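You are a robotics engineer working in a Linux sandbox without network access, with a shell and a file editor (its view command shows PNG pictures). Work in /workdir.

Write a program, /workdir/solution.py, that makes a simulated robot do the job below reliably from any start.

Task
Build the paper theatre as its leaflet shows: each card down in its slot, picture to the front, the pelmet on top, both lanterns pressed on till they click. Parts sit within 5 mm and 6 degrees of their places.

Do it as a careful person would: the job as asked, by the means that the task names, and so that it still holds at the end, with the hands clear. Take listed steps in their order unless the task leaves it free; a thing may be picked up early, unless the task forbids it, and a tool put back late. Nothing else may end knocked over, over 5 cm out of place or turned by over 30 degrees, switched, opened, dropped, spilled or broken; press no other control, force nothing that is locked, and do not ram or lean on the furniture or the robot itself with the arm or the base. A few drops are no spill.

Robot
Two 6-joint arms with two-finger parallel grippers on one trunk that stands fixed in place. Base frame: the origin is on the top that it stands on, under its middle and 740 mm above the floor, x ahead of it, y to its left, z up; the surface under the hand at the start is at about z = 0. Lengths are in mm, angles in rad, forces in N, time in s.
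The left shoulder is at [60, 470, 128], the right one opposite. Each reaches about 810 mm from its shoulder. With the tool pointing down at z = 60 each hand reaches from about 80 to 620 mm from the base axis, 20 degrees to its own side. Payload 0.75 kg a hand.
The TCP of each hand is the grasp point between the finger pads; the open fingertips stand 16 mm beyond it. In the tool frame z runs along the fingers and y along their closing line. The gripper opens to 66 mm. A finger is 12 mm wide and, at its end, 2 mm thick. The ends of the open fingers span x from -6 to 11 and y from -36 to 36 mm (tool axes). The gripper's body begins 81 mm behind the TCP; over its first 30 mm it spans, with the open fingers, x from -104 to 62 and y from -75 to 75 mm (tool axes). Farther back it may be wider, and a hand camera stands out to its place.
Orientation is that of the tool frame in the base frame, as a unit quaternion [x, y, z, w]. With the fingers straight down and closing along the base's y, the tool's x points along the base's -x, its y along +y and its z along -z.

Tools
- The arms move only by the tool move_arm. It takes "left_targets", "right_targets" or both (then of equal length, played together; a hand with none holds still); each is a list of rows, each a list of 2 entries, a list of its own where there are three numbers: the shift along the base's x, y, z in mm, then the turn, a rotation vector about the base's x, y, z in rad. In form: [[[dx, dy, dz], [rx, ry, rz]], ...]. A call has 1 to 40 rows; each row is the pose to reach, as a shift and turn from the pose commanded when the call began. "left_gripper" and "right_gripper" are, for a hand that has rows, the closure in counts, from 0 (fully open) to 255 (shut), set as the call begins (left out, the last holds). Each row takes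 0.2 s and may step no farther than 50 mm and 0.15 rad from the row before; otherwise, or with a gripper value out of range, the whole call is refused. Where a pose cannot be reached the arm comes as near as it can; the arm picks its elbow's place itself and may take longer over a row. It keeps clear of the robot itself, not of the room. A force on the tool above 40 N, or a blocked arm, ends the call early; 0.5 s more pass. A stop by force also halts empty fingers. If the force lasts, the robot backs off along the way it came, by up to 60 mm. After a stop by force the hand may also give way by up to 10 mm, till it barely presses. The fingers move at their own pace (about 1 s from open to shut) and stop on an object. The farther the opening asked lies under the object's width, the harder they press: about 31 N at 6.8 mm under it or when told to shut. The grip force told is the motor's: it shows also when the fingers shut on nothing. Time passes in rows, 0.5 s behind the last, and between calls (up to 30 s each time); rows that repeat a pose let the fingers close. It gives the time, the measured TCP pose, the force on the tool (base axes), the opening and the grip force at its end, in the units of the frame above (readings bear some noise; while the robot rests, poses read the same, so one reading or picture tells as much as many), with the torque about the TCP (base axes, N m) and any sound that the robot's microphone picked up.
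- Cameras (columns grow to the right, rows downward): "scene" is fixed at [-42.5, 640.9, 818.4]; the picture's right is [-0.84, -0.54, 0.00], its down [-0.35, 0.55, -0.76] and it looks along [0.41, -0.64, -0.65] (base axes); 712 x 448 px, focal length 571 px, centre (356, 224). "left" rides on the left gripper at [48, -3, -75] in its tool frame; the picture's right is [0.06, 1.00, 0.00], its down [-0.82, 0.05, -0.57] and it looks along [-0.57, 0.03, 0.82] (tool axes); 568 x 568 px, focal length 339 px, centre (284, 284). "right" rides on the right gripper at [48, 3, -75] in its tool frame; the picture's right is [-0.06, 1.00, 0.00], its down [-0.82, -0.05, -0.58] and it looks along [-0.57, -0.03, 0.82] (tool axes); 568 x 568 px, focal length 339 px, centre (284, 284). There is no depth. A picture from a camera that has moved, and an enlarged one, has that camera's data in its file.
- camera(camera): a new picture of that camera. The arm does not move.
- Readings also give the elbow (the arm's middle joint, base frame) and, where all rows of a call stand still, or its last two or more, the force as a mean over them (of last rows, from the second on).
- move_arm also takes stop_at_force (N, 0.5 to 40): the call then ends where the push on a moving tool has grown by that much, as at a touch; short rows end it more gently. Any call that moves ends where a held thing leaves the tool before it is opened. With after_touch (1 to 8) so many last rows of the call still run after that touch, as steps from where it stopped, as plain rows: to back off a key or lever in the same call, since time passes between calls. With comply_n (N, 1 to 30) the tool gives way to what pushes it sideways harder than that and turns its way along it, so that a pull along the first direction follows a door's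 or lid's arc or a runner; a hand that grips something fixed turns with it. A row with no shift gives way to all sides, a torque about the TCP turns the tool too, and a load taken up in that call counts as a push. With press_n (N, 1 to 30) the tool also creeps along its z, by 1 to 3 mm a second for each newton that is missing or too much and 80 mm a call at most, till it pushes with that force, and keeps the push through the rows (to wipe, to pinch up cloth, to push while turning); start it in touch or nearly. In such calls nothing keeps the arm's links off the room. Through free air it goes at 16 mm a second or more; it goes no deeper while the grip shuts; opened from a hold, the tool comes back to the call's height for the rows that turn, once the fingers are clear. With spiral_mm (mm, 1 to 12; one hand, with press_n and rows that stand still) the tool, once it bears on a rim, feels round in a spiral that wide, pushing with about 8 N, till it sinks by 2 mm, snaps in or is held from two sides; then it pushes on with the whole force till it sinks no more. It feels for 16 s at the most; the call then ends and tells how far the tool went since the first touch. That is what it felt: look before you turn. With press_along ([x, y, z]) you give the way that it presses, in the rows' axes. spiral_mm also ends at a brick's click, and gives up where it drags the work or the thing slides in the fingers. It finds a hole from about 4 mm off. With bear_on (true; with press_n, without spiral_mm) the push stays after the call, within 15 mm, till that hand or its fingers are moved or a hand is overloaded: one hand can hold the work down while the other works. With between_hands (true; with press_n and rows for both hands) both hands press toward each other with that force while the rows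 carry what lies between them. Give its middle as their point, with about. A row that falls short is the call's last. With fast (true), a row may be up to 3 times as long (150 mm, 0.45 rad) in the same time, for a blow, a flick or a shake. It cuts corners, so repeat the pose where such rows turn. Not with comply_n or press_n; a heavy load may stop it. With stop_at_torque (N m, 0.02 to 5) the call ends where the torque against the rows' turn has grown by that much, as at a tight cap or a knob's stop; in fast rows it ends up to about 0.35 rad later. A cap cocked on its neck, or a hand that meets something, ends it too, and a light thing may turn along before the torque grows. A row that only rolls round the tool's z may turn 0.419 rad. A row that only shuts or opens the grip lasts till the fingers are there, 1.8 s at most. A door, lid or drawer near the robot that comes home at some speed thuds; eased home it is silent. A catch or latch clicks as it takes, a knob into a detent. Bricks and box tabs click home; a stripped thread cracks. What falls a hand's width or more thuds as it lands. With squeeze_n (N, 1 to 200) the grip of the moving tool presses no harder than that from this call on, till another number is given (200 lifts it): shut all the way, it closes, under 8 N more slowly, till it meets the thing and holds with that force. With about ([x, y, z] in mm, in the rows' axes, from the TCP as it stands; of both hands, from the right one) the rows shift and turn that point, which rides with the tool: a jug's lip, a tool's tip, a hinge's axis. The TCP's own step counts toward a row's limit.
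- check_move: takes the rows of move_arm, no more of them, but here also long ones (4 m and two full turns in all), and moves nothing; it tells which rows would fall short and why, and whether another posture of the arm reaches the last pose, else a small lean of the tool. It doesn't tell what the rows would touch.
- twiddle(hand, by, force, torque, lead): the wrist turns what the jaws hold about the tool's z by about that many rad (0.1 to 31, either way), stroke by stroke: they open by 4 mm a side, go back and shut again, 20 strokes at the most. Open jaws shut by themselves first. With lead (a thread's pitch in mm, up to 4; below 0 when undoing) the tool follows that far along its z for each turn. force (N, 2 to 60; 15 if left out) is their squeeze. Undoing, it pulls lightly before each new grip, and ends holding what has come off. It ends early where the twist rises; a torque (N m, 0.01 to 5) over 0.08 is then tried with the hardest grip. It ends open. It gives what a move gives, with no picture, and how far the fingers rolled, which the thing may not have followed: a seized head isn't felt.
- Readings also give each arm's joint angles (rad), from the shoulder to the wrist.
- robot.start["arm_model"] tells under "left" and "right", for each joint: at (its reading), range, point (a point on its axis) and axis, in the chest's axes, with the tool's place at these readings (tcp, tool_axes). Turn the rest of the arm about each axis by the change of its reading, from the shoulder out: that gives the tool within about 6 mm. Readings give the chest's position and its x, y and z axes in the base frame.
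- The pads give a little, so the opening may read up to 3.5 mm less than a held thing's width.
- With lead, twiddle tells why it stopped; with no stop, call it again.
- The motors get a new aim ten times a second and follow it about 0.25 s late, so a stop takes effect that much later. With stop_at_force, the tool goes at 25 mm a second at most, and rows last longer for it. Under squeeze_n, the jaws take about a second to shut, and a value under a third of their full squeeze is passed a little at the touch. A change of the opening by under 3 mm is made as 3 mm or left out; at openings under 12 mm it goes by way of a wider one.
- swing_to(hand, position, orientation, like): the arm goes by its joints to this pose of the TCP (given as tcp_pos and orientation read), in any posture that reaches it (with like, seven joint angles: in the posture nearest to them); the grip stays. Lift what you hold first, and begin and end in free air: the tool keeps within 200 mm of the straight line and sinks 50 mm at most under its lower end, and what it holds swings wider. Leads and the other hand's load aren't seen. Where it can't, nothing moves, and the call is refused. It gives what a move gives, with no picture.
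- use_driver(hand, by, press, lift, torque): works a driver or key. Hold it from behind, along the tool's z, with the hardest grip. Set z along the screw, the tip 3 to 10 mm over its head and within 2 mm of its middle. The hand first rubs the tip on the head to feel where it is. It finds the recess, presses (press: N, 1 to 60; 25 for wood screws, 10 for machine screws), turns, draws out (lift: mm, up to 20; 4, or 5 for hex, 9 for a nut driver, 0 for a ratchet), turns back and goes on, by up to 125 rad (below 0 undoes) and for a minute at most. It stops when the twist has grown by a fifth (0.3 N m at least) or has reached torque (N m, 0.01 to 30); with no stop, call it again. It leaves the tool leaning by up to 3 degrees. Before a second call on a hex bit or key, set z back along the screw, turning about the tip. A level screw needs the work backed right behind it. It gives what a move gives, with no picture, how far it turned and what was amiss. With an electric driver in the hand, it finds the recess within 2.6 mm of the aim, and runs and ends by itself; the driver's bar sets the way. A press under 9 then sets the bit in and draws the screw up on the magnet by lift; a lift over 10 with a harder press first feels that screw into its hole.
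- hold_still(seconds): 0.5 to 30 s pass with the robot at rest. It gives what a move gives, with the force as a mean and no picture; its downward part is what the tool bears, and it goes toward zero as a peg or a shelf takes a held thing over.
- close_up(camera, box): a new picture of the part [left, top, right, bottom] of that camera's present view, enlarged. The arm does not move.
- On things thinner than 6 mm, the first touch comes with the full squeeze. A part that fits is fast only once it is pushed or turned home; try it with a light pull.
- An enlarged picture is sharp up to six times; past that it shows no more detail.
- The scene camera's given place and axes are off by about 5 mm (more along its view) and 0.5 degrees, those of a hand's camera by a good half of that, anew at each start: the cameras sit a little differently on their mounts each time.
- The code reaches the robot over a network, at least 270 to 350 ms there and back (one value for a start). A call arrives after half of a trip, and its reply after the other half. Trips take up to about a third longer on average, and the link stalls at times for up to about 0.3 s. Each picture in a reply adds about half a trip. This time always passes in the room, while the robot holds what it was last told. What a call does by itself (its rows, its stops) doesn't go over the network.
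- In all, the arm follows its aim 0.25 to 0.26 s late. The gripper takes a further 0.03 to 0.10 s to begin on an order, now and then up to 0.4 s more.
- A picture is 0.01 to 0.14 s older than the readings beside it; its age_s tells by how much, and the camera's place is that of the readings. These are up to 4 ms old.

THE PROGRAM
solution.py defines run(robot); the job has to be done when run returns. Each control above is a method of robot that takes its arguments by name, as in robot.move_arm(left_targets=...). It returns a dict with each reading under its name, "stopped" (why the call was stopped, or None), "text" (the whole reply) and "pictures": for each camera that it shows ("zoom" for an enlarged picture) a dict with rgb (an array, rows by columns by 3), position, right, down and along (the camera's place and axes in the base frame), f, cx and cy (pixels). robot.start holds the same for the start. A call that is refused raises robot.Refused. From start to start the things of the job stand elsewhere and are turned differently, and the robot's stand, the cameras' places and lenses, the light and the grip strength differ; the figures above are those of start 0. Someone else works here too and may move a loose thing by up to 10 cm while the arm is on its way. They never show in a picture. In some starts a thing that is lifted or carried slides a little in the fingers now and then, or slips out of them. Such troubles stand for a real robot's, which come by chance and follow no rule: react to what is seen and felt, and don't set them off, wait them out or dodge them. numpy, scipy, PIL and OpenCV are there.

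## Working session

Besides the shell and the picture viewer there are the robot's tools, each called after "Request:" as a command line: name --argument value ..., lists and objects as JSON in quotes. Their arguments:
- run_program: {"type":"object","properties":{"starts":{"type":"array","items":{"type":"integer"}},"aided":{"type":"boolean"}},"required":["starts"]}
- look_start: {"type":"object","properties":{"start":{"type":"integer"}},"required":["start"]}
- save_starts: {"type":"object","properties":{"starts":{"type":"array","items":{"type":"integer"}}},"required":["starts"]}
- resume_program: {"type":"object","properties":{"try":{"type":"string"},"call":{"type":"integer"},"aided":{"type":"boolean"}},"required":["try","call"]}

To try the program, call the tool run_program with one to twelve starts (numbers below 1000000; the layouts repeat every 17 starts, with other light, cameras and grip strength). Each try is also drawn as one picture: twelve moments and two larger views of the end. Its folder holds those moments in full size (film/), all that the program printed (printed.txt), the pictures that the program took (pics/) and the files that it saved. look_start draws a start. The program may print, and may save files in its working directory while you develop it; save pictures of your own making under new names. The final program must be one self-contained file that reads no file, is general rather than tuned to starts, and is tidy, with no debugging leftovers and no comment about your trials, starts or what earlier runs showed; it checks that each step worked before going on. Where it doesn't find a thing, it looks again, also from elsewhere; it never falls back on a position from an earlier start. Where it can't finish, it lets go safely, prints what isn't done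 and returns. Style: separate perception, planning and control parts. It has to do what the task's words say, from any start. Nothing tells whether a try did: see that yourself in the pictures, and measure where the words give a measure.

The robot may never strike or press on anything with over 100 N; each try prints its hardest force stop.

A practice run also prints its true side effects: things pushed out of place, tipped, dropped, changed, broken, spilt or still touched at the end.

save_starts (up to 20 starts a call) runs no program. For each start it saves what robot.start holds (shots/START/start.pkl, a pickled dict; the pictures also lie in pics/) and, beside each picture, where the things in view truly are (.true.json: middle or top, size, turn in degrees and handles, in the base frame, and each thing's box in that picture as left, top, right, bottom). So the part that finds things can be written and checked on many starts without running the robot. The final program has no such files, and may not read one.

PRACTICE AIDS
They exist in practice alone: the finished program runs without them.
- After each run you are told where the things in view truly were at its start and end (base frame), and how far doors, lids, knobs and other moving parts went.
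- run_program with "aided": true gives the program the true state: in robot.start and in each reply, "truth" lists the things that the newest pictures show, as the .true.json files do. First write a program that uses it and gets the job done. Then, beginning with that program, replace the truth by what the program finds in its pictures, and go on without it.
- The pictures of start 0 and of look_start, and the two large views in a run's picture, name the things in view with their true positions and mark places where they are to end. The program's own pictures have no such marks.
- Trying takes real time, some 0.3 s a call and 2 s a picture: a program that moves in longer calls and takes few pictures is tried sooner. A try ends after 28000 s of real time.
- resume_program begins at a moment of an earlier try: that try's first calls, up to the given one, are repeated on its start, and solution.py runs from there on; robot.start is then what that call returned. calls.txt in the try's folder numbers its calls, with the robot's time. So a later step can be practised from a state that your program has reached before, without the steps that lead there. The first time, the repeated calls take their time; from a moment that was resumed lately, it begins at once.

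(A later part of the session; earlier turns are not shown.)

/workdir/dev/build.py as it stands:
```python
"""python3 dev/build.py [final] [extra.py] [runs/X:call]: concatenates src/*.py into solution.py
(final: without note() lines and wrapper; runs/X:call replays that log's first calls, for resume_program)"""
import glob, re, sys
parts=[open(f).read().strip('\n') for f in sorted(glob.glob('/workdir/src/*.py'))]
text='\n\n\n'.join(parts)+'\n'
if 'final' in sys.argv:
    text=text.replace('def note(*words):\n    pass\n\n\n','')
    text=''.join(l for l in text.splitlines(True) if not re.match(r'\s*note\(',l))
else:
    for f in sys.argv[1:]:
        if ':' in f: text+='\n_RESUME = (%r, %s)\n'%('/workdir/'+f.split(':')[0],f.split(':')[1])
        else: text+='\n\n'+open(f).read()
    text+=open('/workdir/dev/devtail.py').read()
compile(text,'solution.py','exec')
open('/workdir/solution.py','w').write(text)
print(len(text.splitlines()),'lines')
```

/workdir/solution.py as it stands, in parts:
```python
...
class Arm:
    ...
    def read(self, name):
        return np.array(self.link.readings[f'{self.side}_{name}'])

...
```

View /workdir/runs/047_start107/film.png

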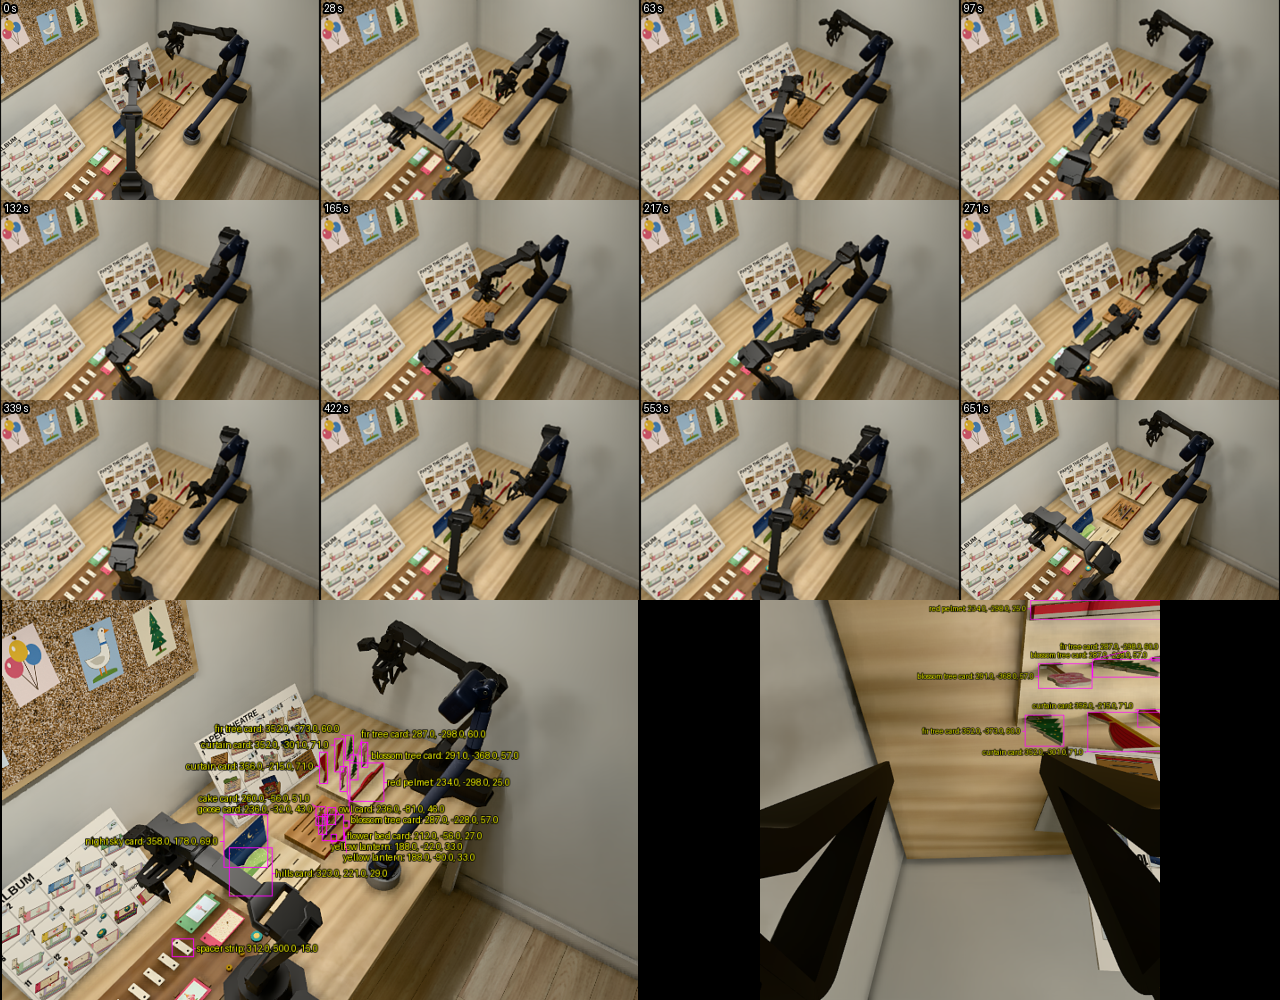

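```bash
cd /workdir && ls -d runs/0[2-4]?_start* | wc -l; for f in runs/0[2-4]?_start*/notes.txt; do if grep -q -E "left the tool|slipped" $f; then echo "== $f: $(cat $(dirname $f)/printed.txt | head -1 | cut -c1-70)"; grep -E "\] plan|left the tool|slipped" $f | grep -B1 -E "left the tool|slipped" | cut -c1-110; fi; done; ls runs/047_start107 | head
```

```text
165
== runs/024_start14/notes.txt: the right arm was stopped in row 3 (right hand): the held thing left t
[151] plan lantern right tilt 0.00 77.00
[234] TROUBLE the right arm was stopped in row 3 (right hand): the held thing left the tool; the commanded pos
== runs/024_start15/notes.txt: the right arm was stopped in row 3 (right hand): the held thing left t
[39] plan lantern right tilt 0.00 56.00
[138] TROUBLE the right arm was stopped in row 3 (right hand): the held thing left the tool; the commanded pos
== runs/024_start2/notes.txt: the right arm was stopped in row 3 (right hand): the held thing left t
[47] plan lantern right tilt 0.00 56.00
[160] TROUBLE the right arm was stopped in row 3 (right hand): the held thing left the tool; the commanded pos
== runs/024_start5/notes.txt: the right arm was stopped in row 3 (right hand): the held thing left t
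[148] plan lantern right tilt 0.00 77.00
[240] TROUBLE the right arm was stopped in row 3 (right hand): the held thing left the tool; the commanded pos
== runs/024_start6/notes.txt: the right arm was stopped in row 5 (right hand): the held thing left t
[38] plan lantern right tilt 0.00 56.00
[143] TROUBLE the right arm was stopped in row 5 (right hand): the held thing left the tool; the commanded pos
== runs/030_start28/notes.txt: Stopped: the pelmet is no longer in its slot. Not done: pelmet.
[606] plan pelmet right tilt 0.00 178.00
[623] FAULT the right arm was stopped in row 5 (right hand): the held thing left the tool; the commanded pose 
== runs/035_start65/notes.txt: Stopped: the hills is no longer in its slot. Not done: hills, fir tree
[289] plan hills left tilt 40.00 124.50
[303] FAULT the left arm was stopped in row 4 (left hand): the held thing left the tool; the commanded pose is
== runs/046_start124/notes.txt: Stopped: the pelmet is no longer in its slot. Not done: pelmet.
[596] plan pelmet right tilt 0.00 178.00
[614] FAULT the right arm was stopped in row 6 (right hand): the held thing left the tool; the commanded pose 
== runs/047_start107/notes.txt: Stopped: the row of hills is no longer in its slot. Not done: row of h
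[327] plan row of hills left tilt 8.00 124.50
[343] FAULT the left arm was stopped in row 5 (left hand): the held thing left the tool; the commanded pose is
calls.txt
film
film.png
log.pkl
notes.txt
pics
printed.txt
solution.py
```

```bash
cd /workdir && python3 dev/pv.py runs/047_start107 2 1 349 352 && sed -n 1,175p src/d_kit.py
```

```text
# ======================================================================================================
# The kit and the hand. A card's frame lies at the middle of its shoulders, with its picture toward -x.
# Outlines are given as (right, up) on the picture; a board's frame lies at the middle of its top.
# ======================================================================================================

TAB_DEPTH = 12.0
STAGE_TOP, RACK_TOP = 22.0, 16.0


def on_face(line, x):
    return np.array([(x, -right, up) for right, up in line], float)


def closed(line):
    return line + line[:1]


def symmetric(right_half):
    return closed(right_half + [(-right, up) for right, up in right_half[::-1]])


def grass(half_width):
    return [(half_width, 0), (half_width, 3), (half_width - 4, 5.2)]


def star(right, up, radius):
    angles = np.arange(11) * np.pi / 5
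    return list([right, up] + np.c_[np.sin(angles), np.cos(angles)] * radius * np.resize([1, 0.42], (11, 1)))


def ring(radius, height):
    angles = np.arange(32) * np.pi / 16
    return np.c_[radius * np.cos(angles), radius * np.sin(angles), np.full(32, height)]


class Card:
    """A kind of card: its painted outlines, the length of its tab and where fingertips may take it."""
    foot, depth = -Z * TAB_DEPTH, TAB_DEPTH    # its lowest point, and how far that goes in
    tilts, yaws = np.radians(range(0, 49, 8)), [0.0]    # of the hand that takes it
    toll = 3.6    # the room in mm that a tilt of one rad is worth
    slip = spread([0.03, 2, 3], [10, 0.02, 0.02])    # how far from where it is thought to be it may sit in the fingers

    def __init__(self, name, paint, tab, grips, thickness=3.0):
        self.name, self.tab, self.grips, self.thickness = name, tab, on_face(grips, 0), thickness
        self.span = thickness + 20    # of the fingers as they take it; among the cards on the stage they open less
        self.opening = self.span if grips[0][1] > 90 or thickness > 5 else thickness + 11
        outline = np.vstack(paint)
        self.height = outline[:, 1].max()
        self.edges = Edges.of([on_face(line, -thickness / 2) for line in paint], np.ptp(outline, axis=0).sum() / 70)
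        self.solid = Solid.round(np.r_[on_face(outline, -thickness / 2), on_face(outline, thickness / 2)])
        self.skin = np.r_[self.solid.skin(8), box([0], [-tab / 2, 0, tab / 2], [-TAB_DEPTH])]
        tab_line = [(-tab / 2, 0), (-tab / 2, -TAB_DEPTH), (tab / 2, -TAB_DEPTH), (tab / 2, 0)]
        self.border = Edges.of([on_face(line, 0) for line in (paint[0], tab_line)], 0.5).points

    def edges_from(self, eye):
        """The edges that show from a point in the card's frame."""
        return self.edges


class Pelmet(Card):
    """The thick card with a groove in its underside. Its red reaches round its top and ends as far as a seam."""
    OUTLINE = symmetric([(99.6, -9.35), (99.6, 13.7), (42.8, 13.7), (37.8, 20.1), (29.9, 24.7), (19.9, 27.6),
                         (8, 29.3)])
    TRIM = [[(100, 9.65), (-100, 9.65)], [(-100, 11.6), (100, 11.6)], star(21.9, 16.6, 3.5), star(-21.9, 16.6, 3.5)]
    SEAM = 7.2    # behind the face
    slip = spread([1.5, 2, 3], [10, 0.5, 0.5])

    def __init__(self):
        super().__init__('pelmet', [self.OUTLINE] + self.TRIM, 200, [(0, 8)], 11.0)
        face = -self.thickness / 2
        rim = [on_face(self.OUTLINE[:-1], face)]
        self.rim = Edges.of(rim, 4, tone=GREEN) + Edges.of([rim[0][:2], rim[0][-2:]], 1.5, tone=GREEN)
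        self.trim = Edges.of([on_face(line, face) for line in self.TRIM + [self.OUTLINE[-2:]]], 6, tone=GREEN)
        self.crest = Solid.round(np.r_[rim[0][2:-2], rim[0][2:-2] + X * self.thickness])

    def edges_from(self, eye):
        facing = ((eye - self.rim.points) * np.cross(X, self.rim.along)).sum(1) > 0
        edges = self.trim + self.rim[~facing] + self.rim[facing].moved(pose(X * self.SEAM))
        return edges[edges.seen_from(eye, [self.crest], -0.2)]


FLOWER_BED = Card('flower bed', [symmetric([
    (56, 0), (56, 11), (53.6, 15.7), (48, 17.8), (42.7, 16), (39.5, 18.8), (36, 19.7), (32.5, 18.8), (29.4, 16.1),
    (24, 17.8), (18.6, 16.1), (15.5, 18.8), (12, 19.7), (8.5, 18.8), (5.4, 16.1), (1.5, 17.6)])],
    90, [(0, 7), (-24, 7), (24, 7)])
GOOSE = Card('goose', [
    [(-5, 5.8), (-12, 5.2), (-16, 3), (-16, 0)] + grass(16) + [
        (3, 5.9), (2.9, 11.6), (5, 12.4), (9.7, 15.6), (12.1, 21), (12.6, 27), (11.6, 34), (11.3, 41), (11.9, 45),
        (18.4, 46.4), (13.2, 48.9), (11.7, 51.4), (8.8, 52.4), (5.3, 50.7), (3.2, 47), (3.4, 38), (3, 30.6),
        (1.4, 27.8), (-4, 26.6), (-12, 26.3), (-18.6, 27.1), (-16.3, 20.4), (-12.2, 15.1), (-4.9, 11.6), (-5, 5.8)],
    closed([(-13, 23.6), (-9, 18.5), (-4, 16.3), (0, 16), (3.5, 18), (5, 21.3), (2, 23.5), (-4, 24.7)]),
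    [(1.1, 11.3), (1.1, 5.9), (-3.1, 5.9), (-3.1, 11.3)]],
    24, [(7.5, 30)])
OWL = Card('owl', [symmetric(grass(16) + [
    (6.1, 5.7), (6.1, 9.4), (10, 12.5), (12.6, 17.2), (14.5, 15.9), (17.5, 16), (19.2, 19.5), (18.7, 24), (16.3, 29),
    (12.8, 31.2), (10.8, 35.2), (6.8, 39.2), (1.1, 53.3), (2.4, 55.5), (1.2, 57.7)])],
    26, [(0, 32)])
CAKE = Card('cake', [symmetric([
    (13, 0), (13, 3), (3, 3), (3, 11.8), (20, 11.8), (20, 15), (17, 15), (17, 29.7), (12, 29.7), (12, 42.7),
    (7.5, 42.7), (7.5, 52.7), (1.3, 52.7), (1.3, 62), (2, 65.5), (0.7, 68.5)])],
    20, [(0, 38)])
HILLS = Card('row of hills', [closed([
    (-84, 0), (84, 0), (84, 38.7), (73, 42.2), (60, 44.8), (45, 45.8), (30, 44.7), (16, 41.5), (4, 37), (-6, 44),
    (-17, 49.3), (-30, 52.8), (-42, 53.7), (-56, 52.5), (-70, 48.2), (-84, 40)])],
    130, [(-42, 40), (45, 32), (-60, 38), (62, 32)])
FIR = Card('fir tree', [symmetric(grass(16.2) + [
    (3, 6), (3, 15.3), (22.6, 16.8), (11.2, 34.2), (19.2, 35), (9.9, 51.5), (15.2, 52.2), (7.8, 67.8), (10.7, 68.3),
    (0.1, 99.8)])],
    28, [(0, 72)])
BLOSSOM = Card('blossom tree', [closed([(-4.7, 5.9), (-10.2, 5.2), (-14.2, 3), (-14.2, 0)] + grass(14.2) + [
    (4.7, 5.9), (3.2, 20), (3.1, 50.4), (9.3, 50), (14.3, 51.8), (17.8, 57), (17.8, 62.7), (14.7, 68.3), (14.2, 76),
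    (15.8, 79.5), (16.2, 85.2), (13, 90.4), (7.4, 93.3), (2.4, 92.5), (-1.9, 89.9), (-7.6, 90), (-11.9, 88.8),
    (-15.9, 85.2), (-16.9, 79.5), (-15.2, 74), (-14.9, 67), (-17.8, 60.8), (-17.6, 55.2), (-14.4, 50.2), (-8.8, 48),
    (-3.1, 49), (-3.2, 20)])],
    22, [(0, 74), (0, 80)])
SKY = Card('night sky', [symmetric([(84, 0), (84, 111), (82, 116), (77, 118)])], 150, [(0, 98), (-45, 98), (45, 98)])
DRAPE = [(-11.2, 0), (11.2, 0), (9.5, 12), (7, 25), (3, 36), (2.4, 40), (2.7, 44), (5.5, 51), (13, 66), (20, 84),
         (24.5, 98), (26.6, 109), (26.8, 122), (-11.2, 122)]
LEFT_CURTAIN = Card('left curtain', [closed(DRAPE)], 18, [(5, 102)])
RIGHT_CURTAIN = Card('right curtain', [closed([(-right, up) for right, up in DRAPE[::-1]])], 18, [(-5, 102)])
PELMET = Pelmet()
PELMET_SLOT, PELMET_PLACE = (-35, 0, 0), (-60, 0, LEFT_CURTAIN.height)
CURTAIN_SPAN = 156.0    # between the middles of the curtains' tops


class Lantern:
    """Its frame lies at the middle of its base, with z toward its cap."""
    name, thickness, height = 'lantern', 16.0, 21.0
    span = opening = 28.0
    foot, depth = np.zeros(3), 8.0
    grips, toll = [Z * 5.0], 30.0
    tilts, yaws = np.radians([0, 12, 24]), np.radians(range(0, 360, 30))
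    body = np.r_[ring(8, 0), ring(8, 14.1)]
    cap = [np.r_[ring(8, 14.1), ring(3.6, 18.5)], np.r_[ring(3.6, 18.5), ring(2, 21)]]
    solid = Solid.round(np.r_[body[::4], cap[1][32::4]])
    skin, edges = solid.corners, Edges.of([ring(9, 2), ring(9, 12)], 2)


LANTERN = Lantern()

# The leaflet's cards in its order: the kind, its rack and its slot there, and its slot on the stage.
CARD_STEPS = [
    (FLOWER_BED, 0, (-85, 0), (-36, 0)),
    (GOOSE, 0, (-35, -70), (-12, 25)),
    (OWL, 0, (-35, 70), (-12, -25)),
    (CAKE, 0, (-35, 0), (12, 0)),
    (HILLS, 0, (20, 0), (36, 0)),
    (FIR, 1, (20, 0), (12, 50)),
    (FIR, 1, (85, -75), (12, -50)),
    (BLOSSOM, 1, (20, 70), (-12, 70)),
    (BLOSSOM, 1, (20, -70), (-12, -70)),
    (SKY, 0, (85, 0), (60, 0)),
    (LEFT_CURTAIN, 1, (85, 5), (-60, 83)),
    (RIGHT_CURTAIN, 1, (85, 75), (-60, -83)),
]
PEGS, PEG_RADIUS = [(-60, 34), (-60, -34)], 3.0
PEG = Solid.round(np.r_[ring(PEG_RADIUS, 0), ring(PEG_RADIUS, LANTERN.depth)][::4])


def slot_rim(card, x, y):
    half = card.tab / 2
    sides = [[(x + sign * 2.9, y - sign * half, 0), (x + sign * 2.9, y + sign * half, 0)] for sign in (1, -1)]
    ends = [[(x + sign * across, y + sign * (half + 1.8), 0) for across in (1.5, -1.5)] for sign in (1, -1)]
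    return Edges.of(sides, min(6, card.tab / 6), floor=0.55) + Edges.of(ends, 1.5, floor=0.55)


class Board:
    """The stage or a rack."""

    def __init__(self, name, depth, width, height):
        self.name, self.height = name, height
        x, y = depth / 2, width / 2
        self.rim = Edges.of([closed([(-x, -y, 0), (-x, y, 0), (x, y, 0), (x, -y, 0)])], 7)
        self.solid = Solid.round(box([-x, x], [-y, y], [-height, 0]))
```

View /workdir/view/a.png

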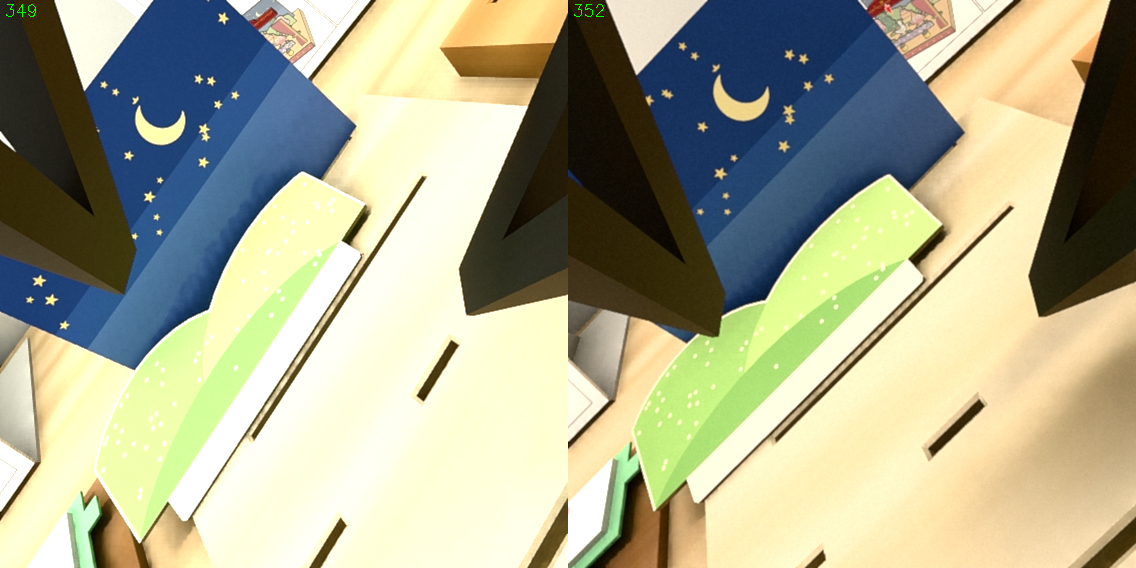

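```bash
cd /workdir && python3 dev/build.py final && python3 dev/undefined.py | grep -v "unused local"; awk 'length>120' solution.py; grep -n -i -E "note\b|debug|_traceback|truth|pickle|open\(|start [0-9]|run 0|trial|tried" solution.py; python3 -c "import ast;ast.parse(open('/workdir/solution.py').read())"; wc solution.py; cp solution.py dev/final_048.py; sed -n 1,70p solution.py; diff dev/final_041.py solution.py
```

```text
2289 lines
unused run
longest line 120 0 over 120
789:        trials = best + box(*[np.linspace(-width, width, 21)] * 3) * spreads
790:        columns = np.clip(np.round((trials @ levers.T - offsets[0]) * 8).astype(int), 0, len(offsets) - 1)
792:        best = trials[np.argmax(scores - 0.004 * ((trials / spreads) ** 2).sum(1))]
  2289  12844 110980 solution.py
"""Builds the paper theatre: lanterns, cards and pelmet, in the order of its leaflet."""
import functools
import itertools
from contextlib import suppress
from dataclasses import dataclass, replace

import cv2
import numpy as np
from scipy.optimize import least_squares, minimize
from scipy.spatial import ConvexHull
from scipy.spatial.distance import cdist
from scipy.spatial.transform import Rotation


# ======================================================================================================
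# Geometry: poses are 4 x 4 matrices, lengths in mm, angles in rad
# ======================================================================================================

X, Y, Z = np.eye(3)


def turn(rotvec):
    return cv2.Rodrigues(np.asarray(rotvec, float))[0]


def rotvec_of(rotation):
    return Rotation.from_matrix(rotation).as_rotvec()


def pose(position=(0, 0, 0), rotation=np.eye(3)):
    matrix = np.eye(4)
    matrix[:3, :3], matrix[:3, 3] = rotation, position
    return matrix


def twist(six):
    """The pose given by a shift and a rotation vector."""
    return pose(six[:3], turn(six[3:]))


def inverse(matrix):
    return pose(-matrix[:3, :3].T @ matrix[:3, 3], matrix[:3, :3].T)


def apply(matrix, points):
    return np.asarray(points, float) @ matrix[:3, :3].T + matrix[:3, 3]


def nudged(matrix, six):
    """The pose shifted along, and turned about, the outer frame's axes."""
    return pose(matrix[:3, 3] + six[:3], turn(six[3:]) @ matrix[:3, :3])


def shifted(matrix, shift):
    return pose(matrix[:3, 3] + shift, matrix[:3, :3])


def gap(start, end):
    """The nudge that leads from one pose to another."""
    return np.r_[end[:3, 3] - start[:3, 3], rotvec_of(end[:3, :3] @ start[:3, :3].T)]


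def unit(vectors):
    vectors = np.asarray(vectors, float)
    return vectors / np.maximum(np.linalg.norm(vectors, axis=-1, keepdims=True), 1e-9)


def spread(shift, angle_deg):
    """Six standard deviations: of a shift in mm and of a turn in degrees."""
    return np.r_[np.broadcast_to(shift, 3), np.radians(np.broadcast_to(angle_deg, 3))].astype(float)
104a105
>         joints[2] = max(joints[2], 0.4)    # a straight elbow would not tell which way to bend
952d952
< FIXTURES = [TRUNK, TABLE] + ARM_BASES
999a1000,1003
>     def uprights(self):
>         """What no hand can pass over."""
>         return [TRUNK] + [WALL.moved(pose(Y * y)) for y in self.walls]
> 
1002c1006
<         return FIXTURES + [WALL.moved(pose(Y * y)) for y in self.walls] + pegs + self.solids(*without)
---
>         return self.uprights() + [TABLE] + ARM_BASES + pegs + self.solids(*without)
1015c1019
<     return min(solid.distance(points, limit) for solid in solids)
---
>     return min((solid.distance(points, limit) for solid in solids), default=limit)
1090,1091c1094,1095
< def route(world, calibration, start, goal):
<     """The joint angles that take an empty hand from one posture to another, over everything if need be, or None."""
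---
> def routes(world, calibration, start, goal):
>     """Paths of joint angles that take an empty hand from one posture to another, over everything if need be."""
1093c1097
<         return None
---
>         return
1096c1100
<     room = max(clearance(hands, obstacles, 33) - 8, TRUNK.distance(hands, 14) - 2)
---
>     room = max(clearance(hands, obstacles, 33) - 8, clearance(hands, world.uprights(), 14) - 2)
1111,1112c1115,1127
<             return [joints for before, joints in zip(path, path[1:]) if np.abs(joints - before).max() > 1e-4] or [goal]
<     return None
---
>             yield [joints for before, joints in zip(path, path[1:]) if np.abs(joints - before).max() > 1e-4] or [goal]
> 
> 
> def best_route(world, calibration, start, goal, beside):
>     """The first route that passes well clear of the solids beside it, or else the clearest. None if there is none."""
>     best, most = None, -np.inf
>     for path in routes(world, calibration, start, goal):
>         room = clearance(swept(hand_skin(FULL_OPENING), [calibration.tool(joints) for joints in path], 30), beside)
>         if room > most + 3:
>             best, most = path, room
>         if most > 22:
>             break
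>     return best
1468a1484,1488
>     def ease_off(self, force):
>         """Takes the load off a hand that bears on something with more than this force."""
>         if self.bears(force):
>             self.nudge(FINGERTIP, Z * 4)
> 
1552c1572,1574
<         """Takes an empty hand over everything to this posture; the other arm makes way if it must."""
---
>         """Takes a hand over everything to this posture. The other arm makes way if it must, or is gone round."""
>         other = self.other(arm)
>         beside = [] if make_way else hand_solids(other.tool, other.opening)
1554c1576
<             path, other = route(self.world, arm.calibration, arm.joints, goal), self.other(arm)
---
>             path = best_route(self.world, arm.calibration, arm.joints, goal, beside)
1572c1594
<         return (goal for goal in goals if route(self.world, arm.calibration, arm.joints, goal))
---
>         return (goal for goal in goals if any(routes(self.world, arm.calibration, arm.joints, goal)))
1723,1724c1745
<         if arm.bears(4):
<             arm.nudge(FINGERTIP, Z * 4)
---
>         arm.ease_off(4)
1755a1777
>         self.arm.ease_off(10)
1765a1788
>                 self.arm.ease_off(10)
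1776a1800
>         self.crew.park(self.crew.other(self.arm))
2171c2195
<             if share and share > 0.5:
---
>             if share and share > 0.75:
```

```bash
cd /workdir && grep -n "trials" src/*.py && sed -i 's/\btrials\b/shifts/g' src/f_percept.py && grep -n -B14 -A6 "shifts = best" src/f_percept.py && python3 dev/build.py final && awk 'length>120' solution.py; cp solution.py dev/final_048.py; python3 dev/undefined.py | grep -v "unused local"
```

```text
src/f_percept.py:212:        trials = best + box(*[np.linspace(-width, width, 21)] * 3) * spreads
src/f_percept.py:213:        columns = np.clip(np.round((trials @ levers.T - offsets[0]) * 8).astype(int), 0, len(offsets) - 1)
src/f_percept.py:215:        best = trials[np.argmax(scores - 0.004 * ((trials / spreads) ** 2).sum(1))]
198-    leave it little play, so a fit that is weak or asks for more has caught on something else and is not used."""
199-    hold = squared(hold)
200-    pinch, where = apply(inverse(hold), FINGERTIP), tool @ hold
201-    points = edge_on_lines(card, apply(inverse(where), view.camera[:3, 3]))
202-    pixels = view.project(apply(where, points))
203-    hidden = np.any([solid.hides(view.camera[:3, 3], apply(where, points), 0.3) for solid in solids], axis=0)
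204-    seen = view.holds(pixels, 12) & ~hidden
205-    points, pixels = points[seen], pixels[seen]
206-    across = view.project(apply(where, points + X)) - pixels
207-    normal, offsets = unit(across.mean(0)), np.arange(-16, 16.01, 0.125)
208-    contrast = view.contrast(pixels, normal, offsets)
209-    levers = np.c_[np.ones(len(points)), points[:, 2] - pinch[2], pinch[1] - points[:, 1]] * (across @ normal)[:, None]
210-    spreads, best = np.array([0.15, 0.005, 0.007]), np.zeros(3)
211-    for width in (2.5, 0.3):
212:        shifts = best + box(*[np.linspace(-width, width, 21)] * 3) * spreads
213-        columns = np.clip(np.round((shifts @ levers.T - offsets[0]) * 8).astype(int), 0, len(offsets) - 1)
214-        scores = contrast[np.arange(len(points)), columns].mean(1)
215-        best = shifts[np.argmax(scores - 0.004 * ((shifts / spreads) ** 2).sum(1))]
216-    note('  plane', best * [1, 57.3, 57.3], scores.max(), len(points))
217-    if scores.max() < 0.33 or np.abs(best / spreads).max() > 2.5:
218-        return hold
2289 lines
unused run
longest line 120 0 over 120
```

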